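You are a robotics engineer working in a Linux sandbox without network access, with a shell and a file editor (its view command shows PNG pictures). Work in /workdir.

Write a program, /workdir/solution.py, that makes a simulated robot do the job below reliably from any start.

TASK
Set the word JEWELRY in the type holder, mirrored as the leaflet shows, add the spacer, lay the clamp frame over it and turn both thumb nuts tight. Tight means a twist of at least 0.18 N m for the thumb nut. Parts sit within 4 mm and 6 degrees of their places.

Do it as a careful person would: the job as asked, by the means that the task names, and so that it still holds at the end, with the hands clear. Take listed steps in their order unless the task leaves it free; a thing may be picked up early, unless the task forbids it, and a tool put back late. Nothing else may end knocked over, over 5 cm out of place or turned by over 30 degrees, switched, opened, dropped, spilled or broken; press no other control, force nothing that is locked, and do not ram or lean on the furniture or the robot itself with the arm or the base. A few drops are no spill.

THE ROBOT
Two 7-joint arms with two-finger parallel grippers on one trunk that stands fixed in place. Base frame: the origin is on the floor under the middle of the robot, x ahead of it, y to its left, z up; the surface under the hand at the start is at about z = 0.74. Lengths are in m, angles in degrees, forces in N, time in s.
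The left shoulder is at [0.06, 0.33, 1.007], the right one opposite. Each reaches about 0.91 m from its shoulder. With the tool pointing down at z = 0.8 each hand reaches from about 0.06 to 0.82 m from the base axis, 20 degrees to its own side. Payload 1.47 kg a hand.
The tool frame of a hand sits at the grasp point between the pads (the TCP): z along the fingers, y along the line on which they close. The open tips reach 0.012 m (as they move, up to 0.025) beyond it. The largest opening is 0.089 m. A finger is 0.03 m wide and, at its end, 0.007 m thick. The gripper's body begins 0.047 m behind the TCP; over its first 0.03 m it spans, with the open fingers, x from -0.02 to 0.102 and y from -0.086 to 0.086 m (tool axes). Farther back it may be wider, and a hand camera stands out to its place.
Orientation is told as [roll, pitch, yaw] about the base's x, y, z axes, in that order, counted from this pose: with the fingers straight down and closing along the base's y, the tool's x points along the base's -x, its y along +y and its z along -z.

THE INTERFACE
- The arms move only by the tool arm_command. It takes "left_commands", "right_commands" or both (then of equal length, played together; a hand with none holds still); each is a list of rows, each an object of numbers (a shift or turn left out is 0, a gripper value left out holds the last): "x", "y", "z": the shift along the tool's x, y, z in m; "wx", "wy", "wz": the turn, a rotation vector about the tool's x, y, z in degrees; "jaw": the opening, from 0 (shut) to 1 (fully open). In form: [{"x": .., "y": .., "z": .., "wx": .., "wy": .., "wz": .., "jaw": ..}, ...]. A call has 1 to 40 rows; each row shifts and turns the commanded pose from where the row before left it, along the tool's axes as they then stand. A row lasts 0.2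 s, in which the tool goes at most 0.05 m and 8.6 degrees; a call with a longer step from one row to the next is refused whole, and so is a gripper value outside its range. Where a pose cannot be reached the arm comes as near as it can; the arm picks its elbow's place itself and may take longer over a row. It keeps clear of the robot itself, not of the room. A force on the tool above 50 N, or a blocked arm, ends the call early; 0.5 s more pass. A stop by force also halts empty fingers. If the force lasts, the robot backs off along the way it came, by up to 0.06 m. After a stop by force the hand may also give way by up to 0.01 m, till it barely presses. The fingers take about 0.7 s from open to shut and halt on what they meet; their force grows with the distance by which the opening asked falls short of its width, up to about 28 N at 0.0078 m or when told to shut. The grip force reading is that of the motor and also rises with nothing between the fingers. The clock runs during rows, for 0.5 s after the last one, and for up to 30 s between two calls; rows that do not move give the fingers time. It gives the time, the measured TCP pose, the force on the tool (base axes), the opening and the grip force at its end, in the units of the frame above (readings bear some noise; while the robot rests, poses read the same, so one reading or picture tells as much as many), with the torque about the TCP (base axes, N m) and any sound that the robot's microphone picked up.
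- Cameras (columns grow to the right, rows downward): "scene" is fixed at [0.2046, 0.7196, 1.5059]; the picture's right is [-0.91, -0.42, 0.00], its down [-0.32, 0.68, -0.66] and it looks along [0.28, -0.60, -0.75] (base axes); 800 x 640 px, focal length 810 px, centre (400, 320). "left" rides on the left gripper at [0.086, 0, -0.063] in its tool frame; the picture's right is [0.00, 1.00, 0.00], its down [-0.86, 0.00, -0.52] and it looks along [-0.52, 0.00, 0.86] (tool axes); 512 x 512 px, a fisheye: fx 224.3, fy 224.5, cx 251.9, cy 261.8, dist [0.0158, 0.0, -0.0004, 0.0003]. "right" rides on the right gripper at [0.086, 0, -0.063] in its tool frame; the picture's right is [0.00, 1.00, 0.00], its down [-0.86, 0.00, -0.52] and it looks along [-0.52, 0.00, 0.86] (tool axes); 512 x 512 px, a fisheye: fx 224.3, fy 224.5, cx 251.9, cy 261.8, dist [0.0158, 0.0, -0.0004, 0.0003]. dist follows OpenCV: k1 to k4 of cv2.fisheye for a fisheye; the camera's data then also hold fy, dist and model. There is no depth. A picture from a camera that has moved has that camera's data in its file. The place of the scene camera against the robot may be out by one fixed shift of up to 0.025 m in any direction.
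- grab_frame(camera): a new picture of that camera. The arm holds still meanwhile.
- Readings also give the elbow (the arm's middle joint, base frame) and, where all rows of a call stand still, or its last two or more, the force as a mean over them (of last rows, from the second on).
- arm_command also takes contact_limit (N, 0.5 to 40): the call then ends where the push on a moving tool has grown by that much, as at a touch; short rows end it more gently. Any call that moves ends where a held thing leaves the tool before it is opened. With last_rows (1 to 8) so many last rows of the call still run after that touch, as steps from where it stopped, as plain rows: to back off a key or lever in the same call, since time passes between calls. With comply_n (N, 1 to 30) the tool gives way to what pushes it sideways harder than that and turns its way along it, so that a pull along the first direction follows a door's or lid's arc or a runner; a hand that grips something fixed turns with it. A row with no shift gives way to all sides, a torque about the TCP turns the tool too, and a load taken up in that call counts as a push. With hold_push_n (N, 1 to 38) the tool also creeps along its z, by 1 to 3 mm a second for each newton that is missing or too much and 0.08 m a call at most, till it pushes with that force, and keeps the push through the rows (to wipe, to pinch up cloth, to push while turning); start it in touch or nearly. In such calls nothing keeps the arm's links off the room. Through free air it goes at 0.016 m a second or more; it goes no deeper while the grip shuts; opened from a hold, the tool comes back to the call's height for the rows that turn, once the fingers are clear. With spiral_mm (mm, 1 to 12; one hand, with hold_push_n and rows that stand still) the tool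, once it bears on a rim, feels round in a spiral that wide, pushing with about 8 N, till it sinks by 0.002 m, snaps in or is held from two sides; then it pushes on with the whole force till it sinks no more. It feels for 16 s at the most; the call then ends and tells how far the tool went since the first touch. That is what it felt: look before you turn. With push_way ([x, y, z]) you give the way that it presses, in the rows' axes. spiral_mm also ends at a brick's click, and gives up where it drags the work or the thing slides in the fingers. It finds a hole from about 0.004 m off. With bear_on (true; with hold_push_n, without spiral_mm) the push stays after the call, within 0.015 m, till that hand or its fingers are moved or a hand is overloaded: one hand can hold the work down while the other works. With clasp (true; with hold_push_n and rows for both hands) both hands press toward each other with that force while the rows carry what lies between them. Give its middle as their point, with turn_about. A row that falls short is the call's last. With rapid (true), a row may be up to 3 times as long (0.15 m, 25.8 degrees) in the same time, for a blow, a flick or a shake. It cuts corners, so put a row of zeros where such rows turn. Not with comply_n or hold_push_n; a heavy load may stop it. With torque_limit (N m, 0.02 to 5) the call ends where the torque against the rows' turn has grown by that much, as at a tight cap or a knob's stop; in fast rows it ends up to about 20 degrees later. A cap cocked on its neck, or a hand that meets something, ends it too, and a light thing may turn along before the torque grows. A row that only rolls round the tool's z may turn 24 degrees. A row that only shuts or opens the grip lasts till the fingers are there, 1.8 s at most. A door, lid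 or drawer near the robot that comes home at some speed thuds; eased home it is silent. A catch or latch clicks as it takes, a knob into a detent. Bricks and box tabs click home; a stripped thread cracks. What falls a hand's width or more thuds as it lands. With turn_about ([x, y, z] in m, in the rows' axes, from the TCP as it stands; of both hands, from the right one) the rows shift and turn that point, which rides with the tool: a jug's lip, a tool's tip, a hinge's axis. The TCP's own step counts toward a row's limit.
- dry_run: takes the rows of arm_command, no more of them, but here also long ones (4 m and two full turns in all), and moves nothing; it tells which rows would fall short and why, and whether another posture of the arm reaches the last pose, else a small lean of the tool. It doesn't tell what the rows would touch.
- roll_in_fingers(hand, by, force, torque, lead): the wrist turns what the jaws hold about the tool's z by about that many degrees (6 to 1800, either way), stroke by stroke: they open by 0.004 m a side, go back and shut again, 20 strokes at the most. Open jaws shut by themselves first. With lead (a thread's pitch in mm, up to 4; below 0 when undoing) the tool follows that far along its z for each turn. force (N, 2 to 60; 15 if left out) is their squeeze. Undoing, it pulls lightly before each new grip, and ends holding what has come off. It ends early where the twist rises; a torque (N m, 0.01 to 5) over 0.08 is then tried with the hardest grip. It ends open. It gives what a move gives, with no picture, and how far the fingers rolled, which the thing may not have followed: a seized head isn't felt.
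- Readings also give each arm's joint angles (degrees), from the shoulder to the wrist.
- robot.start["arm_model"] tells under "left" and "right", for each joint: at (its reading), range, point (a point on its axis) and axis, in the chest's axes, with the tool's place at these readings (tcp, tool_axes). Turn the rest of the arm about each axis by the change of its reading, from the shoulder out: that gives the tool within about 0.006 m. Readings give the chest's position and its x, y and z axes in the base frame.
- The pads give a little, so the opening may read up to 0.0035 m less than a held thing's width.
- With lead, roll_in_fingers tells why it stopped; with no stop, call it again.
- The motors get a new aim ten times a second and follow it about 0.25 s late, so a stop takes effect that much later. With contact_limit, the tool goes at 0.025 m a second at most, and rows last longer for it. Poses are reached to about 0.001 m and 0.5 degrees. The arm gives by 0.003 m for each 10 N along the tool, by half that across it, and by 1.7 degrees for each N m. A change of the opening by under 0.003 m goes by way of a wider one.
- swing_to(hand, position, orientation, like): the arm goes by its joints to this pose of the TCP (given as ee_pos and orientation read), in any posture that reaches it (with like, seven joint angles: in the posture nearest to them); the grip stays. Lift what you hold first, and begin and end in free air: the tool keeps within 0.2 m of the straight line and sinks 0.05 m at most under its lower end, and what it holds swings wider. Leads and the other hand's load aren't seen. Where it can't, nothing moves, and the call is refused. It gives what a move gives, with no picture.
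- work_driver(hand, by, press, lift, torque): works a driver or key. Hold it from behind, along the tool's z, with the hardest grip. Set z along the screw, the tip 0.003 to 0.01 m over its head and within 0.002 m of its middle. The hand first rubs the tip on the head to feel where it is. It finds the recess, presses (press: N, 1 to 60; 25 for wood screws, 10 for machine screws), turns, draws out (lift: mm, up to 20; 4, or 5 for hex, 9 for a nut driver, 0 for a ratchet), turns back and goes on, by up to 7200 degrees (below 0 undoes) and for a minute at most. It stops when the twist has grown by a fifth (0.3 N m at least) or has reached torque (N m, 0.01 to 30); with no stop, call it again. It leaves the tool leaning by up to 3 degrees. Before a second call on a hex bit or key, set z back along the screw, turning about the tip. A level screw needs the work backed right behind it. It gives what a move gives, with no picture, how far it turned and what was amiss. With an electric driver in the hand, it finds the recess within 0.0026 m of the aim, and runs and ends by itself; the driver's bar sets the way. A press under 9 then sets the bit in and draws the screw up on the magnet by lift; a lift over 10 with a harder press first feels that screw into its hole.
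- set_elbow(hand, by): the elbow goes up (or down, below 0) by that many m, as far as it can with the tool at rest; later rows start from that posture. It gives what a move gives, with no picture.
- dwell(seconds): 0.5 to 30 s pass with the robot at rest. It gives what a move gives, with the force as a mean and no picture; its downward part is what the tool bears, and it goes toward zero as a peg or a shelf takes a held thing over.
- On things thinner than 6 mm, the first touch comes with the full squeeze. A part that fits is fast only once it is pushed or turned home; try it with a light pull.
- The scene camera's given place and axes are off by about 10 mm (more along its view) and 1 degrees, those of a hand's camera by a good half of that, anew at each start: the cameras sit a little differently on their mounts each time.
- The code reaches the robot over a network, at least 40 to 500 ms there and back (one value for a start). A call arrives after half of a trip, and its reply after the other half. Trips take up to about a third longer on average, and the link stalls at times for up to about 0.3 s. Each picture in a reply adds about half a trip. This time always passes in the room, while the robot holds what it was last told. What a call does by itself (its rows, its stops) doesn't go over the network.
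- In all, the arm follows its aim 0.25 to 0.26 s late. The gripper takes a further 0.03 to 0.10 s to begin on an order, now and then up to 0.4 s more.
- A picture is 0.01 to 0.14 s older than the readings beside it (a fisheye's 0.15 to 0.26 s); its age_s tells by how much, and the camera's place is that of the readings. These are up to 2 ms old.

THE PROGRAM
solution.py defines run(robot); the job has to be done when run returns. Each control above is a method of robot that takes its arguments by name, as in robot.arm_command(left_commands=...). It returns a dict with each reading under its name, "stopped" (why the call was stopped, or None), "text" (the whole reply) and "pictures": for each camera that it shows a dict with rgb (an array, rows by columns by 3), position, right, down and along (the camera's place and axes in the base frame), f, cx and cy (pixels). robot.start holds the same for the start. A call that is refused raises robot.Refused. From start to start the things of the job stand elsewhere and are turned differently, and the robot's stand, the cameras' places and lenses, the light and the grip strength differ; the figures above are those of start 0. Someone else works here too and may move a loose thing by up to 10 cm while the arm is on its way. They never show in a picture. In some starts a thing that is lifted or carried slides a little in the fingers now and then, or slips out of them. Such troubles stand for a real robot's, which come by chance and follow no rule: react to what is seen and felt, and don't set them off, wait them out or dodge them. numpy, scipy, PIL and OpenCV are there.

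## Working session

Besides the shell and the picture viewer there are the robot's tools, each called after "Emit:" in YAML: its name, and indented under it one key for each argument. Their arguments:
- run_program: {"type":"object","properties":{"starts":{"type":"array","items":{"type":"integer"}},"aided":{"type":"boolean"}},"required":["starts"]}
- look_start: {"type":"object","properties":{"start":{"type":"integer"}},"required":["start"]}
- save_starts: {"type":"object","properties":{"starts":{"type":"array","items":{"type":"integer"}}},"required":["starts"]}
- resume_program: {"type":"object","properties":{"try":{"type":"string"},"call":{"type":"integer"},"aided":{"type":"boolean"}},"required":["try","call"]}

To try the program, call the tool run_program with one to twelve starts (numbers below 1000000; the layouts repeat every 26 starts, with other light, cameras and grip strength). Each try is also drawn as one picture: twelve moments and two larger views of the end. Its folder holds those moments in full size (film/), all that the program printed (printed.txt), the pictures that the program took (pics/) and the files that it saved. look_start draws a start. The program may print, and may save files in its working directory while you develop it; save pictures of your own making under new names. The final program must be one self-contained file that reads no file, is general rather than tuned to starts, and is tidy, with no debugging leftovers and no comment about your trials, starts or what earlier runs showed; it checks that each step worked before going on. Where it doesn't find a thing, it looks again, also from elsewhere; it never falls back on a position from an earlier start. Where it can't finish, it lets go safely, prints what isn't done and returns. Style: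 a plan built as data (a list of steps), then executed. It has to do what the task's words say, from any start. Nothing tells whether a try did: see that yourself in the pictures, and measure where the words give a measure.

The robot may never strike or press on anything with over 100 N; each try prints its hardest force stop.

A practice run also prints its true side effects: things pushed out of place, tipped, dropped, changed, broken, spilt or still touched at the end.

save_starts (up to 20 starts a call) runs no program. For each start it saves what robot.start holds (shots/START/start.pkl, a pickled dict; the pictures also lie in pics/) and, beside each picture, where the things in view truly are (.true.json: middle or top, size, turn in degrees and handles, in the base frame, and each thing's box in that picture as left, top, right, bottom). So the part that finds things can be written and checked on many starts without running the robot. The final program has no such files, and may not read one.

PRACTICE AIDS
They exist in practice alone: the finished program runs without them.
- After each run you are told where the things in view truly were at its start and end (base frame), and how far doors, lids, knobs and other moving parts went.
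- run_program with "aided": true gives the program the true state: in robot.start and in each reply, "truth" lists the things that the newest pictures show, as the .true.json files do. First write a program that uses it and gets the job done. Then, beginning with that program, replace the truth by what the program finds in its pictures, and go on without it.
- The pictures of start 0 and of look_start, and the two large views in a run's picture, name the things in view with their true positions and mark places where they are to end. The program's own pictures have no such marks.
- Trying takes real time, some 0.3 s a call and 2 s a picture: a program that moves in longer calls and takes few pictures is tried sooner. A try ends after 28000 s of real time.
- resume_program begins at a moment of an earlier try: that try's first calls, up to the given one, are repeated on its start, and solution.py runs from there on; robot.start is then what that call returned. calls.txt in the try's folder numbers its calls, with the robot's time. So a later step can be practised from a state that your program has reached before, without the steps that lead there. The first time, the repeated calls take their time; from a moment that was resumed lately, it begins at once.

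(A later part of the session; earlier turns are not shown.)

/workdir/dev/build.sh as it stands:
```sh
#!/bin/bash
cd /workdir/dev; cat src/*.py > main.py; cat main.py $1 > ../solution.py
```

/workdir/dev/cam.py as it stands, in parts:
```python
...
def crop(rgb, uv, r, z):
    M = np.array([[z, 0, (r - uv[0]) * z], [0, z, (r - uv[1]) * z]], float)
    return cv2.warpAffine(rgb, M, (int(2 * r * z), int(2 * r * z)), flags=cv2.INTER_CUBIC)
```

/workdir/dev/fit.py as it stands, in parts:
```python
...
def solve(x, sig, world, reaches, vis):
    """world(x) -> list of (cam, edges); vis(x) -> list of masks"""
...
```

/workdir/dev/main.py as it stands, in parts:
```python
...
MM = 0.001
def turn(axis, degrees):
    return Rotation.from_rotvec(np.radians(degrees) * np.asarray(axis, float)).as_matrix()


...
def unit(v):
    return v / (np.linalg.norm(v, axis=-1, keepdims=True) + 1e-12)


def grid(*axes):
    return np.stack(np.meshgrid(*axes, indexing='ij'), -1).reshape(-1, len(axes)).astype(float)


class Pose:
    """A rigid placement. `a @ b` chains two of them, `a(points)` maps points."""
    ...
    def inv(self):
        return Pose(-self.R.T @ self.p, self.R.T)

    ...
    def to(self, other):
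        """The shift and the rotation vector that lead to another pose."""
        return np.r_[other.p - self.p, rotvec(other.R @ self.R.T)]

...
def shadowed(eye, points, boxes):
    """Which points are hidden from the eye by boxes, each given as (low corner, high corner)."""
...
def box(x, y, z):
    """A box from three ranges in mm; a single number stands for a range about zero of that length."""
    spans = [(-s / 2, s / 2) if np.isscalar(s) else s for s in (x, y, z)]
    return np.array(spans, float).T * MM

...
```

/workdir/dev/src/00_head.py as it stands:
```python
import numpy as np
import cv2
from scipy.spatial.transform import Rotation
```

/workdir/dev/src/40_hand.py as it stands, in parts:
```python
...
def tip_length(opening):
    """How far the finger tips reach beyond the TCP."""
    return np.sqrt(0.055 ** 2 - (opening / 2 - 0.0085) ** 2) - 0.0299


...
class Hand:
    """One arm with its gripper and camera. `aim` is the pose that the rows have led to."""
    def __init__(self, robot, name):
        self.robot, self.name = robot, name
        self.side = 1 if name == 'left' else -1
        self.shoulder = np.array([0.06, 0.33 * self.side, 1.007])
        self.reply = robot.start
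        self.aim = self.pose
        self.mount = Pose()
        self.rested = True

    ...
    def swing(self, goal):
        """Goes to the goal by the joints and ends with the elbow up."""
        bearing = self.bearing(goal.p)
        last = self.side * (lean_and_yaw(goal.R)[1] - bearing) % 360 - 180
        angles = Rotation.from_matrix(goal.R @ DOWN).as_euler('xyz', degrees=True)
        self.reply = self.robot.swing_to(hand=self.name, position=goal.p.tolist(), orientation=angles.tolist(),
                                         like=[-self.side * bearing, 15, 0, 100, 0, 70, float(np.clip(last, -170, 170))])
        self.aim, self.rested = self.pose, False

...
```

```bash
cd /workdir; ls runs; for d in runs/008*; do echo $d $(awk -F'[][]' '{n=split($(NF-3),a," "); for(i=1;i<=n;i++) if(a[i]>15||a[i]<-15){c++; break}} END{print "off:",c+0,"of",NR}' $d/log.txt); done; cut -c1-150 runs/008_start18/log.txt | head -12
```

```text
003_start6
004_start0
005_start0
006_start18
006_start6
006_start7
007_start0
008_start0
008_start10
008_start17
008_start18
008_start20
008_start3
008_start6
008_start7
runs/008_start0
runs/008_start10 off: 0 of 42
runs/008_start17
runs/008_start18
runs/008_start20
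runs/008_start3 off: 0 of 42
runs/008_start6
runs/008_start7 off: 4 of 42
survey left 8.5 [-0.4 -0.9 -0.3 -3.   2.5 -1.6] [ 1.500e+00 -2.400e+00 -5.400e+00  1.314e+02 -1.000e-01  5.110e+01
 -1.599e+02]
survey left 10.9 [ 0.7 -0.9  0.2  1.   2.3 -3.4] [   0.9   37.3   -2.5   75.4    1.6   67.4 -160.9]
survey left 13.5 [ 1.1 -1.4  0.6 -1.8  1.7 -4. ] [  15.9   47.8    5.8   58.    -4.3   74.5 -158.3]
survey left 15.9 [-1.1  0.9  2.   2.2  3.2 -0.1] [  18.4    6.7    9.   120.2   -1.4   53.4 -159. ]
calib left 18.1 [-2.6 -1.2  0.  -2.3  3.1 -3.5] [  20.7   33.8    6.1   93.5   -4.    53.1 -142. ]
calib left 21.8 [-0.6  0.4 -0.2 -1.7  0.  -1.7] [ 32.6  29.7  -9.2 101.4   6.2  49.3 -69.6]
calib left 25.6 [-0.5  0.   0.2 -3.5  0.  -7. ] [ 52.6  21.1 -25.2 116.   12.7  45.4  19.6]
calib left 29.3 [-1.9 -0.2  0.3  0.   3.5 -7. ] [ 62.3  37.1 -38.2  97.2  27.   55.4 103.6]
('letter r type', [0.732, 0.052, 0.752], -154.0, 0) left 37.0 [-1.2  0.6  0.5  1.6  0.8 -3.5] [  16.3   56.     8.    53.3   -7.1   71.2 -131. ]
('letter r type', [0.732, 0.052, 0.752], -154.0, 0) left 39.0 [-1.8 -0.7 -0.5  0.4  3.1 -2.9] [  19.1   63.1    8.    46.9   -7.8   66.6 -128.8]
('letter l type', [0.68, 0.065, 0.752], 92.0, 0) left 47.9 [-0.8 -0.1 -0.3 -1.7 -0.1 -1.7] [ 50.8  46.2 -37.6  80.   29.5  63.7 100.6]awk: cmd. line:1: (FILENAME=runs/008_start0/log.txt FNR=32) fatal: attempt to access field -1
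awk: cmd. line:1: (FILENAME=runs/008_start17/log.txt FNR=2) fatal: attempt to access field -1
awk: cmd. line:1: (FILENAME=runs/008_start18/log.txt FNR=2) fatal: attempt to access field -1
awk: cmd. line:1: (FILENAME=runs/008_start20/log.txt FNR=3) fatal: attempt to access field -1
awk: cmd. line:1: (FILENAME=runs/008_start6/log.txt FNR=28) fatal: attempt to access field -1
```

```bash
cd /workdir/dev
cat > src/20_parts.py <<'E'
# ---------------------------------------------------------------- the parts

TABLE_Z = 0.74


def line(a, b, brighter=(0, 0, 0), step=3.0):
    """Samples of a straight edge given in mm: place, direction, and the way to its brighter side if known."""
    a, b = np.array(a, float), np.array(b, float)
    count = max(2, round(np.linalg.norm(b - a) / step))
    places = a + (np.arange(count)[:, None] + 0.5) / count * (b - a)
    return np.hstack([places * MM, np.tile(unit(b - a), (count, 1)), np.tile(brighter, (count, 1))])


def rectangle(length, width, z, outside=0, step=4.0):
    x, y = length / 2, width / 2
    return np.vstack([line((-x, s * y, z), (x, s * y, z), outside * s * Y, step) for s in (-1, 1)]
                     + [line((s * x, -y, z), (s * x, y, z), outside * s * X, min(step, 2.5)) for s in (-1, 1)])


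def circle(x, z, diameter, outside=0, count=24):
    out = np.array([turn(Z, a)[:, 0] for a in np.arange(count) * 360 / count])
    return np.hstack([([x, 0, z] + out * diameter / 2) * MM, np.cross(Z, out), outside * out])


def placed(edges, pose):
    return np.hstack([pose(edges[:, :3]), edges[:, 3:6] @ pose.R.T, edges[:, 6:] @ pose.R.T])


class Shape:
    """A part's edges and the boxes that fill it, about the middle of its underside."""

    def __init__(self, edges, boxes):
        self.edges, self.boxes = np.vstack(edges), boxes

    def facing(self, eye):
        return self.edges[~shadowed(eye, self.edges[:, :3], self.boxes)]

    def seen(self, view, pose):
        edges = placed(self.facing(pose.inv()(view.camera.p)), pose)
        return edges[view.sees(edges[:, :3])]


HOLDER = Shape([rectangle(130.5, 30.6, 22, outside=1), rectangle(240, 51.2, 22, step=6),
                line((-120, 35, 13), (120, 35, 13), step=6), line((-120, -35, 13), (120, -35, 13), step=6)],
               [box(240, 51.2, (0, 22)), box(240, 70, (0, 13))])

E
cat > src/30_vision.py <<'E'
# ---------------------------------------------------------------- seeing

NOMINAL_MOUNT = Pose([0.0862, 0, -0.0634], turn(Y, -31.1) @ np.array([Y, -X, Z]).T)


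def finger_boxes(opening):
    """The fingers' ends and their thicker upper parts, in the tool frame."""
    half, tip = opening / 2 / MM, tip_length(opening) / MM
    return [box(30, sorted((s * half, s * (half + thick))), (tip - back, tip - front))
            for thick, front, back in ((7, 0, 19), (14, 19, 62)) for s in (-1, 1)]


def sample(image, uv):
    uv = np.asarray(uv, np.float32)
    flat = uv.reshape(-1, 2)
    padded = np.resize(flat, (len(flat) // 512 + 1, 512, 2))
    values = cv2.remap(image, padded, None, cv2.INTER_LINEAR)
    return values.reshape(-1, *image.shape[2:])[:len(flat)].reshape(*uv.shape[:-1], *image.shape[2:])


class View:
    """A picture of a hand camera, with the tool's pose at that moment."""

    def __init__(self, picture, hand):
        self.hand, self.opening = hand, hand.opening
        self.image = picture['rgb'].astype(np.float32)
        self.focal, self.centre = np.array([picture['f'], picture['fy']]), np.array([picture['cx'], picture['cy']])
        self.dist = np.r_[picture['dist'][::-1], 1.0]
        axes = Rotation.from_matrix(np.array([picture[key] for key in ('right', 'down', 'along')]).T).as_matrix()
        gap = hand.pose.to(Pose(picture['position'], axes) @ NOMINAL_MOUNT.inv())
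        self.tool = hand.pose.moved(gap[:3] / 2, gap[3:] / 2)

    @property
    def camera(self):
        return self.tool @ self.hand.mount

    def project(self, points):
        q = self.camera.inv()(points)
        radius = np.hypot(q[..., 0], q[..., 1]) + 1e-12
        angle = np.arctan2(radius, q[..., 2])
        return q[..., :2] * (angle * np.polyval(self.dist, angle ** 2) / radius)[..., None] * self.focal + self.centre

    def sees(self, points):
        """Which points lie within the picture and not behind the hand itself."""
        q = self.camera.inv()(points)
        local = self.tool.inv()(points)
        ray = local - self.hand.mount.p
        fingers = [b + np.array([[-1], [1]]) * 0.8 * MM for b in finger_boxes(self.opening)]
        knuckles = [box(22, sorted((s * self.opening / 2 / MM, s * 80)), (-60, -22)) for s in (-1, 1)]
        return ((unit(q)[:, 2] > 0.47) & (ray[:, 2] > -0.27 * ray[:, 0])
                & ~shadowed(self.hand.mount.p, local, fingers + knuckles))

    def slopes(self, points):
        """Pixel places of points, and how these move per metre along x, y and z."""
        uv = self.project(points[:, None] + np.vstack([np.zeros(3), np.eye(3) * 1e-5]))
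        return uv[:, 0], (uv[:, 1:] - uv[:, :1]) / 1e-5

    @cached_property
    def grain(self):
        """For each pixel the direction of the edge there, as a vector of twice its angle and a length up to 1."""
        smooth = cv2.GaussianBlur(self.image, (0, 0), 0.7)
        gx, gy = (cv2.Sobel(smooth, -1, *order, scale=1 / 8) for order in ((1, 0), (0, 1)))
        tensor = np.dstack([(gx * gx - gy * gy).mean(2), (2 * gx * gy).mean(2), (gx * gx + gy * gy).mean(2)])
        tensor = cv2.GaussianBlur(tensor, (0, 0), 0.7)
        return tensor[..., :2] / (tensor[..., 2:] + 3.0 ** 2)

    def normals(self, edges):
        uv, slopes = self.slopes(edges[:, :3])
        along = unit(np.einsum('nk,nkj->nj', edges[:, 3:6], slopes))
        return uv, slopes, along[:, ::-1] * [-1, 1]

    def match(self, edges, shifts):
        """For each shift and each edge sample, how well the picture shows an edge of that direction there."""
        uv, slopes, normal = self.normals(edges)
        double = np.c_[normal[:, 0] ** 2 - normal[:, 1] ** 2, 2 * normal[:, 0] * normal[:, 1]].astype(np.float32)
        moved = uv + (shifts @ slopes.transpose(1, 0, 2).reshape(3, -1)).reshape(len(shifts), -1, 2)
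        return np.einsum('snk,nk->sn', sample(self.grain, moved), double)

    def measure(self, edges, reach):
        """Seeks each edge sample along its normal: pixels per metre of shift, pixels to go, and a weight."""
        uv, slopes, normal = self.normals(edges)
        gain = np.einsum('nkj,nj->nk', slopes, normal)
        polarity = np.sign((gain * edges[:, 6:]).sum(1))[:, None]
        steps = np.arange(-reach - 1, reach + 1.1, 0.5)
        across = uv[:, None] + steps[:, None] * normal[:, None]
        profile = sum(sample(self.image, across + k * normal[:, None, ::-1] * [1, -1]) for k in (-0.8, 0, 0.8)) / 3
        rise = profile[:, 2:] - profile[:, :-2]
        rise = np.where(polarity != 0, polarity * rise.mean(2), np.sqrt((rise ** 2).mean(2)))
        before, here, after, steps = rise[:, :-2], rise[:, 1:-1], rise[:, 2:], steps[2:-2]
        merit = np.sqrt(np.maximum(here, 0)) * np.exp(-0.7 * (steps / reach) ** 2) * (here >= before) * (here > after)
        pick = np.arange(len(edges)), merit.argmax(1)
        bend = np.minimum(before[pick] - 2 * here[pick] + after[pick], -1e-6)
        offset = steps[pick[1]] + np.clip(0.25 * (before[pick] - after[pick]) / bend, -0.5, 0.5)
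        return gain, offset, np.clip((here[pick] - 2) / 6, 0, 1) * (merit[pick] > 0)


def twist_rows(gain, points, pivot):
    return np.hstack([gain, np.cross(points - pivot, gain)])


def robust_step(rows, offset, weight, scale, spread, drift):
    """The least-squares step, in spite of outliers, given each unknown's spread and its drift from the prior."""
    rows = rows * spread
    step = np.zeros(len(spread))
    for _ in range(5):
        w = weight / (1 + ((offset - rows @ step) / scale) ** 2)
        step = np.linalg.solve(rows.T @ (rows * w[:, None]) + np.eye(len(spread)), rows.T @ (w * offset) - drift / spread)
    return step * spread


def freedom(x, y, z, rx, ry, rz):
    """Spreads of a pose, from mm and degrees."""
    return np.r_[np.array([x, y, z]) * MM, np.radians([rx, ry, rz])] + 1e-7


LEVEL = freedom(6, 6, 0, 0, 0, 6)
UPRIGHT = freedom(6, 6, 6, 0, 0, 8)
FREE = freedom(6, 6, 6, 10, 10, 10)


def fit(views, shape, pose, spread, reaches=(4, 3, 2.5, 2, 1.5), axes=np.eye(3)):
    """Draws a shape onto the edges in the views. Returns its pose and the share of its edges that are there."""
    prior, frame, share = pose, np.kron(np.eye(2), axes), 0.0
    for reach in reaches:
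        found = [(edges[:, :3], *view.measure(edges, reach))
                 for view in views for edges in [shape.seen(view, pose)] if len(edges)]
        if not found:
            return pose, 0.0
        points, gain, offset, weight = map(np.concatenate, zip(*found))
        rows = twist_rows(gain, points, pose.p) @ frame
        step = robust_step(rows, offset, weight, 0.35 * reach, spread, prior.to(pose) @ frame)
        share = np.mean(weight * np.exp(-0.5 * ((offset - rows @ step) / 0.7) ** 2))
        step = frame @ step
        pose = pose.moved(step[:3], step[3:])
    return pose, share


def search(views, shape, poses, shifts):
    """Tries each pose with each shift. Returns (score, pose with its best shift) for each, the best first."""
    ranking = []
    for pose in poses:
        scores = [view.match(edges, shifts) for view in views for edges in [shape.seen(view, pose)] if len(edges)]
        if scores:
            scores = np.hstack(scores).mean(1)
            ranking.append((scores.max(), pose.moved(shifts[scores.argmax()])))
    return sorted(ranking, key=lambda entry: -entry[0])


def shifts_within(side, height, step):
    """A grid of shifts in m, from sizes in mm."""
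    spans = [np.arange(-(span // step), span // step + 1) * step for span in (side, side, height)]
    return grid(*spans) * MM


CELL = 2 * MM
BENCH = np.stack(np.meshgrid(np.arange(0.22, 0.90, CELL), np.arange(-0.54, 0.56, CELL), indexing='ij'), -1)


def from_above(view, image, z):
    """An image of a view laid onto the level z over the bench, and how much to trust each cell."""
    points = np.dstack([BENCH, np.full(BENCH.shape[:2], z)])
    coarse = points[::3, ::3]
    ray = view.camera.p - coarse
    trust = view.sees(coarse.reshape(-1, 3)).reshape(coarse.shape[:2]) * ray[..., 2] / np.linalg.norm(ray, axis=2) ** 4
    trust = cv2.erode(np.kron(trust, np.ones((3, 3))), np.ones((5, 5)))[:len(points), :points.shape[1]]
    return sample(image, view.project(points)), trust.astype(np.float32)


def find_plate(views, shape, z):
    """Rough poses of a long flat part whose top is at the level z, the likeliest first."""
    field, total = 0, 1e-3
    for view in views:
        grey, trust = from_above(view, view.image.mean(2), z)
        gx, gy = (cv2.Sobel(grey, -1, *order, scale=1 / 8) for order in ((0, 1), (1, 0)))
        field = field + trust * (gx + 1j * gy) ** 2 / (gx ** 2 + gy ** 2 + 2.5 ** 2)
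        total = total + trust
    field = np.fft.fft2(field / total)
    blur = np.exp(-(2 * np.pi) ** 2 / 2 * np.add.outer(*(np.fft.fftfreq(n) ** 2 for n in field.shape)))
    top = shape.edges[:, 2].max()
    ranking = []
    for yaw in range(-180, 0, 3):
        edges = placed(shape.edges, Pose(R=turn(Z, yaw)))
        pattern = np.zeros(field.shape, complex)
        np.add.at(pattern, tuple(np.round(edges[:, :2] / CELL).astype(int).T), -(edges[:, 3] + 1j * edges[:, 4]) ** 2)
        score = np.fft.ifft2(field * blur * np.fft.fft2(pattern).conj()).real
        best = np.unravel_index(score.argmax(), score.shape)
        ranking.append((score[best], Pose([*BENCH[best], z - top], turn(Z, yaw))))
    distinct = []
    for _, pose in sorted(ranking, key=lambda entry: -entry[0]):
        if all(np.linalg.norm(pose.p - other.p) > 0.03 for other in distinct):
            distinct.append(pose)
    return distinct[:4]


def calibrate(views, holder):
    """Finds the holder's pose together with each camera's seat on its hand. Also returns the share of edges found."""
    hands = list({view.hand.name: view.hand for view in views}.values())
    alone = []
    for view in views:
        rough = search([view], HOLDER, [holder.moved(0, a * Z) for a in np.radians([-2, 0, 2])],
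                       shifts_within(16, 12, 2))
        alone.append(fit([view], HOLDER, rough[0][1], UPRIGHT) if rough else (holder, 0.0))
    spread = np.r_[freedom(9, 9, 0, 0, 0, 3), np.tile(freedom(6, 6, 6, 1, 1, 1), len(hands)),
                   np.tile(freedom(0.2, 0.2, 0.2, 0.05, 0.05, 0.05), len(views))]
    drift = np.zeros(len(spread))
    start = holder
    for reach in (None, None, None, 4, 3, 2.5, 2, 2, 1.5, 1.5):
        system = []
        for k, (view, (own, share)) in enumerate(zip(views, alone)):
            edges = HOLDER.seen(view, holder)
            if not len(edges):
                continue
            gain, offset, weight = view.measure(edges, reach or 1.5)
            if reach is None:
                offset = (gain * ((own @ holder.inv())(edges[:, :3]) - edges[:, :3])).sum(1)
                weight = np.full(len(edges), share ** 2)
            rows = np.zeros((len(edges), len(spread)))
            rows[:, :6] = twist_rows(gain, edges[:, :3], holder.p)
            m, v = 6 + 6 * hands.index(view.hand), 6 + 6 * len(hands) + 6 * k
            rows[:, m:m + 6] = -twist_rows(gain, edges[:, :3], view.camera.p) @ np.kron(np.eye(2), view.tool.R)
            rows[:, v:v + 6] = -twist_rows(gain, edges[:, :3], view.tool.p)
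            system.append((rows, offset + rows[:, v:v + 6] @ -drift[v:v + 6], weight))
        rows, offset, weight = map(np.concatenate, zip(*system))
        drift[:6 + 6 * len(hands)] = np.concatenate([start.to(holder)] + [NOMINAL_MOUNT.to(h.mount) for h in hands])
        step = robust_step(rows, offset, weight, 0.35 * (reach or 8), spread, drift)
        holder = holder.moved(step[:3], step[3:6])
        for k, hand in enumerate(hands):
            hand.mount = hand.mount.moved(*step[6 + 6 * k:12 + 6 * k].reshape(2, 3))
    return holder, np.mean(weight * np.exp(-0.5 * ((offset - rows @ step) / 0.7) ** 2))

E
sed -i 's/^import numpy as np/from functools import cached_property\n\nimport numpy as np/' src/00_head.py
sed -i 's/self.mount = Pose()/self.mount = NOMINAL_MOUNT/' src/40_hand.py
cat > data.py <<'E'
import pickle, types, time
from main import *
from cam import sheet, crop
np.set_printoptions(precision=2, suppress=True, linewidth=200)
STARTS = [0, 3, 6, 7, 10, 17, 18, 20]
def views_of(path, mounts=None):
    log = pickle.load(open(path, 'rb')); log = [l for l in log if l['hand'] != 'scene']
    rob = types.SimpleNamespace(start=log[0]['last']); H = {n: Hand(rob, n) for n in ('left', 'right')}
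    V = []
    for l in log:
        h = H[l['hand']]; h.reply = l['last']; v = View(l['pic'], h); v.tag = l['tag']; v.truth = l.get('truth'); v.log = l; V.append(v)
    if mounts:
        for n in H: H[n].mount = Pose(*mounts[n])
    return V, H
def load(s, cal=True):
    c = pickle.load(open('cal.pkl', 'rb'))[s] if cal else None
    V, H = views_of(f'../runs/008_start{s}/views.pkl', c)
    return V, H, c and Pose(*c['holder'])
def show(v, edges, at, r, z):
    uv = v.project(np.array(at, float)); im = crop(v.image.astype(np.uint8), uv, r, z)
    if edges is not None:
        for q in (v.project(edges[:, :3]) - uv + r) * z: cv2.circle(im, (int(round(q[0])), int(round(q[1]))), 0 if z < 2 else 1, (255, 0, 0), -1)
    return im
E
./build.sh; cat > c1.py <<'E'
from data import *
out = {}
for s in STARTS:
    V, H, _ = load(s, False)
    S = [v for v in V if v.tag == 'survey']; C = [v for v in V if v.tag == 'calib']
    t = time.time(); c = find_plate(S[:4], HOLDER, TABLE_Z + 0.022); t1 = time.time()
    tr = [t for v in V for t in v.truth if t['name'] == 'type holder'][0]
    hol, sh = calibrate(C + [v for v in S if np.linalg.norm(v.camera.p[:2] - c[0].p[:2]) < 0.3], c[0])
    print(s, 'rough', (c[0].p - tr['centre'])[:2] * 1e3, c[0].yaw, 'fit', (hol.p - tr['centre'])[:2] * 1e3, '%.2f sh %.2f' % (hol.yaw, sh), [NOMINAL_MOUNT.to(h.mount) * ([1e3] * 3 + [57.3] * 3) for h in H.values()], '%.1f %.1f' % (t1 - t, time.time() - t1))
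    out[s] = {n: (h.mount.p, h.mount.R) for n, h in H.items()}; out[s]['holder'] = (hol.p, hol.R)
pickle.dump(out, open('cal.pkl', 'wb'))
E
python3 c1.py
```

```text
0 rough [-4.  2.] -89.99999999999999 fit [0.04 0.21] -89.95 sh 0.51 [array([ 0.83, -1.17,  9.47,  1.49, -2.57, -1.25]), array([ 2.25,  0.69, -1.23,  0.08, -0.17,  0.31])] 0.5 1.7
3 rough [-6.  8.] -89.99999999999999 fit [-0.86  1.07] -89.49 sh 0.35 [array([ -6.24, -12.47, -28.76,  -1.24,   0.46,  -0.19]), array([  5.82,   1.17, -20.3 ,   0.18,  -2.51,  -0.89])] 0.5 1.5
6 rough [-6.  0.] -89.99999999999999 fit [-0.92 -1.62] -90.17 sh 0.27 [array([-20.15,   2.66,  11.24,   2.26,   1.62,   0.68]), array([-8.34, -0.21, -7.73,  0.98,  0.12,  1.27])] 0.5 1.5
7 rough [-6.  6.] -89.99999999999999 fit [-0.68 -0.04] -90.46 sh 0.30 [array([ -7.46, -18.89,  -4.95,  -0.73,  -2.76,   0.35]), array([-29.47,  -3.9 ,  -7.23,  -2.4 ,   1.35,   0.58])] 0.5 1.6
10 rough [12.  4.] -89.99999999999999 fit [ 0.23 -2.89] -88.70 sh 0.26 [array([ 22.49,  -4.27, -18.77,   1.93,   2.69,   0.42]), array([  7.24,  -5.23, -14.54,   0.38,  -3.41,  -1.22])] 0.5 1.5
17 rough [2. 8.] -89.99999999999999 fit [ 0.64 -0.98] -89.02 sh 0.32 [array([  3.35, -14.46, -14.11,   0.19,   0.51,  -1.12]), array([14.82, -1.16,  8.67,  0.2 , -1.85, -1.02])] 0.5 1.5
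18 rough [-8. -2.] -89.99999999999999 fit [0.18 1.67] -90.42 sh 0.21 [array([-21.  ,   1.86,  16.52,  -1.78,  -0.03,   0.31]), array([-23.15,  -3.88,  27.81,  -1.23,   2.13,  -0.44])] 0.4 1.4
20 rough [-8.  6.] -89.99999999999999 fit [-0.92 -0.14] -89.40 sh 0.26 [array([  2.22,   9.41, -23.87,   0.46,  -1.38,  -0.93]), array([ 5.17, -7.06,  9.66,  0.45,  0.1 ,  0.55])] 0.5 1.4
```

```bash
cd /workdir/dev; ls -la . src; cat build.sh; cat src/00_head.py src/10_geometry.py src/20_parts.py
```

```text
.:
total 96
drwxr-xr-x 3 agent agent  4096 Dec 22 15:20 .
drwxr-xr-x 7 agent agent  4096 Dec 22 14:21 ..
-rw-r--r-- 1 agent agent  4338 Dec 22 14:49 base.py
-rwxr-xr-x 1 agent agent    85 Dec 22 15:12 build.sh
-rw-r--r-- 1 agent agent   817 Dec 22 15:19 c1.py
-rw-r--r-- 1 agent agent  4076 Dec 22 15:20 cal.pkl
-rw-r--r-- 1 agent agent  2175 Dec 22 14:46 cam.py
-rw-r--r-- 1 agent agent  1136 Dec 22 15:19 data.py
-rw-r--r-- 1 agent agent  3656 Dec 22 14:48 fit.py
-rw-r--r-- 1 agent agent  2376 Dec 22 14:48 g1.py
-rw-r--r-- 1 agent agent  1121 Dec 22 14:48 g2.py
-rw-r--r-- 1 agent agent  1165 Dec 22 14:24 k1.py
-rw-r--r-- 1 agent agent 21472 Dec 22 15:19 main.py
-rw-r--r-- 1 agent agent  1453 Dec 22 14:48 mounts.pkl
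drwxr-xr-x 2 agent agent  4096 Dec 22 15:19 src
-rw-r--r-- 1 agent agent  2671 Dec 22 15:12 t_collect.py
-rw-r--r-- 1 agent agent   319 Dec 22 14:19 truth.py

src:
total 40
drwxr-xr-x 2 agent agent  4096 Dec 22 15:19 .
drwxr-xr-x 3 agent agent  4096 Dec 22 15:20 ..
-rw-r--r-- 1 agent agent   115 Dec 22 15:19 00_head.py
-rw-r--r-- 1 agent agent  2653 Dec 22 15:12 10_geometry.py
-rw-r--r-- 1 agent agent  1888 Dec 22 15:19 20_parts.py
-rw-r--r-- 1 agent agent 11842 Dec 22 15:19 30_vision.py
-rw-r--r-- 1 agent agent  4974 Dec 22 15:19 40_hand.py
#!/bin/bash
cd /workdir/dev; cat src/*.py > main.py; cat main.py $1 > ../solution.py
from functools import cached_property

import numpy as np
import cv2
from scipy.spatial.transform import Rotation

# ---------------------------------------------------------------- geometry

X, Y, Z = np.eye(3)
MM = 0.001


def turn(axis, degrees):
    return Rotation.from_rotvec(np.radians(degrees) * np.asarray(axis, float)).as_matrix()


def rotvec(R):
    return Rotation.from_matrix(R).as_rotvec()


def heading(v):
    return np.degrees(np.arctan2(v[1], v[0]))


def wrap(degrees):
    return (degrees + 180) % 360 - 180


def unit(v):
    return v / (np.linalg.norm(v, axis=-1, keepdims=True) + 1e-12)


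def grid(*axes):
    return np.stack(np.meshgrid(*axes, indexing='ij'), -1).reshape(-1, len(axes)).astype(float)


class Pose:
    """A rigid placement. `a @ b` chains two of them, `a(points)` maps points."""

    def __init__(self, p=(0, 0, 0), R=np.eye(3)):
        self.p, self.R = np.array(p, float), np.array(R, float)

    def __call__(self, points):
        return np.asarray(points) @ self.R.T + self.p

    def __matmul__(self, other):
        return Pose(self(other.p), self.R @ other.R)

    def inv(self):
        return Pose(-self.R.T @ self.p, self.R.T)

    def moved(self, shift, spin=(0, 0, 0)):
        return Pose(self.p + shift, Rotation.from_rotvec(spin).as_matrix() @ self.R)

    def to(self, other):
        """The shift and the rotation vector that lead to another pose."""
        return np.r_[other.p - self.p, rotvec(other.R @ self.R.T)]

    @property
    def yaw(self):
        return heading(self.R[:, 0])

    @property
    def tilt(self):
        return np.degrees(np.arccos(np.clip(self.R[2, 2], -1, 1)))


def shadowed(eye, points, boxes):
    """Which points are hidden from the eye by boxes, each given as (low corner, high corner)."""
    ray = eye - points
    ray = np.where(np.abs(ray) < 1e-9, 1e-9, ray)
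    hidden = np.zeros(len(points), bool)
    for low, high in boxes:
        a, b = (low + 0.15 * MM - points) / ray, (high - 0.15 * MM - points) / ray
        enter, leave = np.minimum(a, b).max(1), np.maximum(a, b).min(1)
        hidden |= (leave > np.maximum(enter, 0)) & (enter < 1)
    return hidden


def box_distance(points, boxes):
    """The distance from each point to the nearest box, negative inside."""
    nearest = np.full(len(points), np.inf)
    for low, high in boxes:
        out = np.maximum(low - points, points - high)
        nearest = np.minimum(nearest, np.linalg.norm(np.maximum(out, 0), axis=1) + np.minimum(out.max(1), 0))
    return nearest


def box(x, y, z):
    """A box from three ranges in mm; a single number stands for a range about zero of that length."""
    spans = [(-s / 2, s / 2) if np.isscalar(s) else s for s in (x, y, z)]
    return np.array(spans, float).T * MM

# ---------------------------------------------------------------- the parts

TABLE_Z = 0.74


def line(a, b, brighter=(0, 0, 0), step=3.0):
    """Samples of a straight edge given in mm: place, direction, and the way to its brighter side if known."""
    a, b = np.array(a, float), np.array(b, float)
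    count = max(2, round(np.linalg.norm(b - a) / step))
    places = a + (np.arange(count)[:, None] + 0.5) / count * (b - a)
    return np.hstack([places * MM, np.tile(unit(b - a), (count, 1)), np.tile(brighter, (count, 1))])


def rectangle(length, width, z, outside=0, step=4.0):
    x, y = length / 2, width / 2
    return np.vstack([line((-x, s * y, z), (x, s * y, z), outside * s * Y, step) for s in (-1, 1)]
                     + [line((s * x, -y, z), (s * x, y, z), outside * s * X, min(step, 2.5)) for s in (-1, 1)])


def circle(x, z, diameter, outside=0, count=24):
    out = np.array([turn(Z, a)[:, 0] for a in np.arange(count) * 360 / count])
    return np.hstack([([x, 0, z] + out * diameter / 2) * MM, np.cross(Z, out), outside * out])


def placed(edges, pose):
    return np.hstack([pose(edges[:, :3]), edges[:, 3:6] @ pose.R.T, edges[:, 6:] @ pose.R.T])


class Shape:
    """A part's edges and the boxes that fill it, about the middle of its underside."""

    def __init__(self, edges, boxes):
        self.edges, self.boxes = np.vstack(edges), boxes

    def facing(self, eye):
        return self.edges[~shadowed(eye, self.edges[:, :3], self.boxes)]

    def seen(self, view, pose):
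        edges = placed(self.facing(pose.inv()(view.camera.p)), pose)
        return edges[view.sees(edges[:, :3])]


HOLDER = Shape([rectangle(130.5, 30.6, 22, outside=1), rectangle(240, 51.2, 22, step=6),
                line((-120, 35, 13), (120, 35, 13), step=6), line((-120, -35, 13), (120, -35, 13), step=6)],
               [box(240, 51.2, (0, 22)), box(240, 70, (0, 13))])
```

```bash
cd /workdir/dev; cat src/30_vision.py
```

```text
# ---------------------------------------------------------------- seeing

NOMINAL_MOUNT = Pose([0.0862, 0, -0.0634], turn(Y, -31.1) @ np.array([Y, -X, Z]).T)


def finger_boxes(opening):
    """The fingers' ends and their thicker upper parts, in the tool frame."""
    half, tip = opening / 2 / MM, tip_length(opening) / MM
    return [box(30, sorted((s * half, s * (half + thick))), (tip - back, tip - front))
            for thick, front, back in ((7, 0, 19), (14, 19, 62)) for s in (-1, 1)]


def sample(image, uv):
    uv = np.asarray(uv, np.float32)
    flat = uv.reshape(-1, 2)
    padded = np.resize(flat, (len(flat) // 512 + 1, 512, 2))
    values = cv2.remap(image, padded, None, cv2.INTER_LINEAR)
    return values.reshape(-1, *image.shape[2:])[:len(flat)].reshape(*uv.shape[:-1], *image.shape[2:])


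class View:
    """A picture of a hand camera, with the tool's pose at that moment."""

    def __init__(self, picture, hand):
        self.hand, self.opening = hand, hand.opening
        self.image = picture['rgb'].astype(np.float32)
        self.focal, self.centre = np.array([picture['f'], picture['fy']]), np.array([picture['cx'], picture['cy']])
        self.dist = np.r_[picture['dist'][::-1], 1.0]
        axes = Rotation.from_matrix(np.array([picture[key] for key in ('right', 'down', 'along')]).T).as_matrix()
        gap = hand.pose.to(Pose(picture['position'], axes) @ NOMINAL_MOUNT.inv())
        self.tool = hand.pose.moved(gap[:3] / 2, gap[3:] / 2)

    @property
    def camera(self):
        return self.tool @ self.hand.mount

    def project(self, points):
        q = self.camera.inv()(points)
        radius = np.hypot(q[..., 0], q[..., 1]) + 1e-12
        angle = np.arctan2(radius, q[..., 2])
        return q[..., :2] * (angle * np.polyval(self.dist, angle ** 2) / radius)[..., None] * self.focal + self.centre

    def sees(self, points):
        """Which points lie within the picture and not behind the hand itself."""
        q = self.camera.inv()(points)
        local = self.tool.inv()(points)
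        ray = local - self.hand.mount.p
        fingers = [b + np.array([[-1], [1]]) * 0.8 * MM for b in finger_boxes(self.opening)]
        knuckles = [box(22, sorted((s * self.opening / 2 / MM, s * 80)), (-60, -22)) for s in (-1, 1)]
        return ((unit(q)[:, 2] > 0.47) & (ray[:, 2] > -0.27 * ray[:, 0])
                & ~shadowed(self.hand.mount.p, local, fingers + knuckles))

    def slopes(self, points):
        """Pixel places of points, and how these move per metre along x, y and z."""
        uv = self.project(points[:, None] + np.vstack([np.zeros(3), np.eye(3) * 1e-5]))
        return uv[:, 0], (uv[:, 1:] - uv[:, :1]) / 1e-5

    @cached_property
    def grain(self):
        """For each pixel the direction of the edge there, as a vector of twice its angle and a length up to 1."""
        smooth = cv2.GaussianBlur(self.image, (0, 0), 0.7)
        gx, gy = (cv2.Sobel(smooth, -1, *order, scale=1 / 8) for order in ((1, 0), (0, 1)))
        tensor = np.dstack([(gx * gx - gy * gy).mean(2), (2 * gx * gy).mean(2), (gx * gx + gy * gy).mean(2)])
        tensor = cv2.GaussianBlur(tensor, (0, 0), 0.7)
        return tensor[..., :2] / (tensor[..., 2:] + 3.0 ** 2)

    def normals(self, edges):
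        uv, slopes = self.slopes(edges[:, :3])
        along = unit(np.einsum('nk,nkj->nj', edges[:, 3:6], slopes))
        return uv, slopes, along[:, ::-1] * [-1, 1]

    def match(self, edges, shifts):
        """For each shift and each edge sample, how well the picture shows an edge of that direction there."""
        uv, slopes, normal = self.normals(edges)
        double = np.c_[normal[:, 0] ** 2 - normal[:, 1] ** 2, 2 * normal[:, 0] * normal[:, 1]].astype(np.float32)
        moved = uv + (shifts @ slopes.transpose(1, 0, 2).reshape(3, -1)).reshape(len(shifts), -1, 2)
        return np.einsum('snk,nk->sn', sample(self.grain, moved), double)

    def measure(self, edges, reach):
        """Seeks each edge sample along its normal: pixels per metre of shift, pixels to go, and a weight."""
        uv, slopes, normal = self.normals(edges)
        gain = np.einsum('nkj,nj->nk', slopes, normal)
        polarity = np.sign((gain * edges[:, 6:]).sum(1))[:, None]
        steps = np.arange(-reach - 1, reach + 1.1, 0.5)
        across = uv[:, None] + steps[:, None] * normal[:, None]
        profile = sum(sample(self.image, across + k * normal[:, None, ::-1] * [1, -1]) for k in (-0.8, 0, 0.8)) / 3
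        rise = profile[:, 2:] - profile[:, :-2]
        rise = np.where(polarity != 0, polarity * rise.mean(2), np.sqrt((rise ** 2).mean(2)))
        before, here, after, steps = rise[:, :-2], rise[:, 1:-1], rise[:, 2:], steps[2:-2]
        merit = np.sqrt(np.maximum(here, 0)) * np.exp(-0.7 * (steps / reach) ** 2) * (here >= before) * (here > after)
        pick = np.arange(len(edges)), merit.argmax(1)
        bend = np.minimum(before[pick] - 2 * here[pick] + after[pick], -1e-6)
        offset = steps[pick[1]] + np.clip(0.25 * (before[pick] - after[pick]) / bend, -0.5, 0.5)
        return gain, offset, np.clip((here[pick] - 2) / 6, 0, 1) * (merit[pick] > 0)


def twist_rows(gain, points, pivot):
    return np.hstack([gain, np.cross(points - pivot, gain)])


def robust_step(rows, offset, weight, scale, spread, drift):
    """The least-squares step, in spite of outliers, given each unknown's spread and its drift from the prior."""
    rows = rows * spread
    step = np.zeros(len(spread))
    for _ in range(5):
        w = weight / (1 + ((offset - rows @ step) / scale) ** 2)
        step = np.linalg.solve(rows.T @ (rows * w[:, None]) + np.eye(len(spread)), rows.T @ (w * offset) - drift / spread)
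    return step * spread


def freedom(x, y, z, rx, ry, rz):
    """Spreads of a pose, from mm and degrees."""
    return np.r_[np.array([x, y, z]) * MM, np.radians([rx, ry, rz])] + 1e-7


LEVEL = freedom(6, 6, 0, 0, 0, 6)
UPRIGHT = freedom(6, 6, 6, 0, 0, 8)
FREE = freedom(6, 6, 6, 10, 10, 10)


def fit(views, shape, pose, spread, reaches=(4, 3, 2.5, 2, 1.5), axes=np.eye(3)):
    """Draws a shape onto the edges in the views. Returns its pose and the share of its edges that are there."""
    prior, frame, share = pose, np.kron(np.eye(2), axes), 0.0
    for reach in reaches:
        found = [(edges[:, :3], *view.measure(edges, reach))
                 for view in views for edges in [shape.seen(view, pose)] if len(edges)]
        if not found:
            return pose, 0.0
        points, gain, offset, weight = map(np.concatenate, zip(*found))
        rows = twist_rows(gain, points, pose.p) @ frame
        step = robust_step(rows, offset, weight, 0.35 * reach, spread, prior.to(pose) @ frame)
        share = np.mean(weight * np.exp(-0.5 * ((offset - rows @ step) / 0.7) ** 2))
        step = frame @ step
        pose = pose.moved(step[:3], step[3:])
    return pose, share


def search(views, shape, poses, shifts):
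    """Tries each pose with each shift. Returns (score, pose with its best shift) for each, the best first."""
    ranking = []
    for pose in poses:
        scores = [view.match(edges, shifts) for view in views for edges in [shape.seen(view, pose)] if len(edges)]
        if scores:
            scores = np.hstack(scores).mean(1)
            ranking.append((scores.max(), pose.moved(shifts[scores.argmax()])))
    return sorted(ranking, key=lambda entry: -entry[0])


def shifts_within(side, height, step):
    """A grid of shifts in m, from sizes in mm."""
    spans = [np.arange(-(span // step), span // step + 1) * step for span in (side, side, height)]
    return grid(*spans) * MM


CELL = 2 * MM
BENCH = np.stack(np.meshgrid(np.arange(0.22, 0.90, CELL), np.arange(-0.54, 0.56, CELL), indexing='ij'), -1)


def from_above(view, image, z):
    """An image of a view laid onto the level z over the bench, and how much to trust each cell."""
    points = np.dstack([BENCH, np.full(BENCH.shape[:2], z)])
    coarse = points[::3, ::3]
    ray = view.camera.p - coarse
    trust = view.sees(coarse.reshape(-1, 3)).reshape(coarse.shape[:2]) * ray[..., 2] / np.linalg.norm(ray, axis=2) ** 4
    trust = cv2.erode(np.kron(trust, np.ones((3, 3))), np.ones((5, 5)))[:len(points), :points.shape[1]]
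    return sample(image, view.project(points)), trust.astype(np.float32)


def find_plate(views, shape, z):
    """Rough poses of a long flat part whose top is at the level z, the likeliest first."""
    field, total = 0, 1e-3
    for view in views:
        grey, trust = from_above(view, view.image.mean(2), z)
        gx, gy = (cv2.Sobel(grey, -1, *order, scale=1 / 8) for order in ((0, 1), (1, 0)))
        field = field + trust * (gx + 1j * gy) ** 2 / (gx ** 2 + gy ** 2 + 2.5 ** 2)
        total = total + trust
    field = np.fft.fft2(field / total)
    blur = np.exp(-(2 * np.pi) ** 2 / 2 * np.add.outer(*(np.fft.fftfreq(n) ** 2 for n in field.shape)))
    top = shape.edges[:, 2].max()
    ranking = []
    for yaw in range(-180, 0, 3):
        edges = placed(shape.edges, Pose(R=turn(Z, yaw)))
        pattern = np.zeros(field.shape, complex)
        np.add.at(pattern, tuple(np.round(edges[:, :2] / CELL).astype(int).T), -(edges[:, 3] + 1j * edges[:, 4]) ** 2)
        score = np.fft.ifft2(field * blur * np.fft.fft2(pattern).conj()).real
        best = np.unravel_index(score.argmax(), score.shape)
        ranking.append((score[best], Pose([*BENCH[best], z - top], turn(Z, yaw))))
    distinct = []
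    for _, pose in sorted(ranking, key=lambda entry: -entry[0]):
        if all(np.linalg.norm(pose.p - other.p) > 0.03 for other in distinct):
            distinct.append(pose)
    return distinct[:4]


def calibrate(views, holder):
    """Finds the holder's pose together with each camera's seat on its hand. Also returns the share of edges found."""
    hands = list({view.hand.name: view.hand for view in views}.values())
    alone = []
    for view in views:
        rough = search([view], HOLDER, [holder.moved(0, a * Z) for a in np.radians([-2, 0, 2])],
                       shifts_within(16, 12, 2))
        alone.append(fit([view], HOLDER, rough[0][1], UPRIGHT) if rough else (holder, 0.0))
    spread = np.r_[freedom(9, 9, 0, 0, 0, 3), np.tile(freedom(6, 6, 6, 1, 1, 1), len(hands)),
                   np.tile(freedom(0.2, 0.2, 0.2, 0.05, 0.05, 0.05), len(views))]
    drift = np.zeros(len(spread))
    start = holder
    for reach in (None, None, None, 4, 3, 2.5, 2, 2, 1.5, 1.5):
        system = []
        for k, (view, (own, share)) in enumerate(zip(views, alone)):
            edges = HOLDER.seen(view, holder)
            if not len(edges):
                continue
            gain, offset, weight = view.measure(edges, reach or 1.5)
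            if reach is None:
                offset = (gain * ((own @ holder.inv())(edges[:, :3]) - edges[:, :3])).sum(1)
                weight = np.full(len(edges), share ** 2)
            rows = np.zeros((len(edges), len(spread)))
            rows[:, :6] = twist_rows(gain, edges[:, :3], holder.p)
            m, v = 6 + 6 * hands.index(view.hand), 6 + 6 * len(hands) + 6 * k
            rows[:, m:m + 6] = -twist_rows(gain, edges[:, :3], view.camera.p) @ np.kron(np.eye(2), view.tool.R)
            rows[:, v:v + 6] = -twist_rows(gain, edges[:, :3], view.tool.p)
            system.append((rows, offset + rows[:, v:v + 6] @ -drift[v:v + 6], weight))
        rows, offset, weight = map(np.concatenate, zip(*system))
        drift[:6 + 6 * len(hands)] = np.concatenate([start.to(holder)] + [NOMINAL_MOUNT.to(h.mount) for h in hands])
        step = robust_step(rows, offset, weight, 0.35 * (reach or 8), spread, drift)
        holder = holder.moved(step[:3], step[3:6])
        for k, hand in enumerate(hands):
            hand.mount = hand.mount.moved(*step[6 + 6 * k:12 + 6 * k].reshape(2, 3))
    return holder, np.mean(weight * np.exp(-0.5 * ((offset - rows @ step) / 0.7) ** 2))
```

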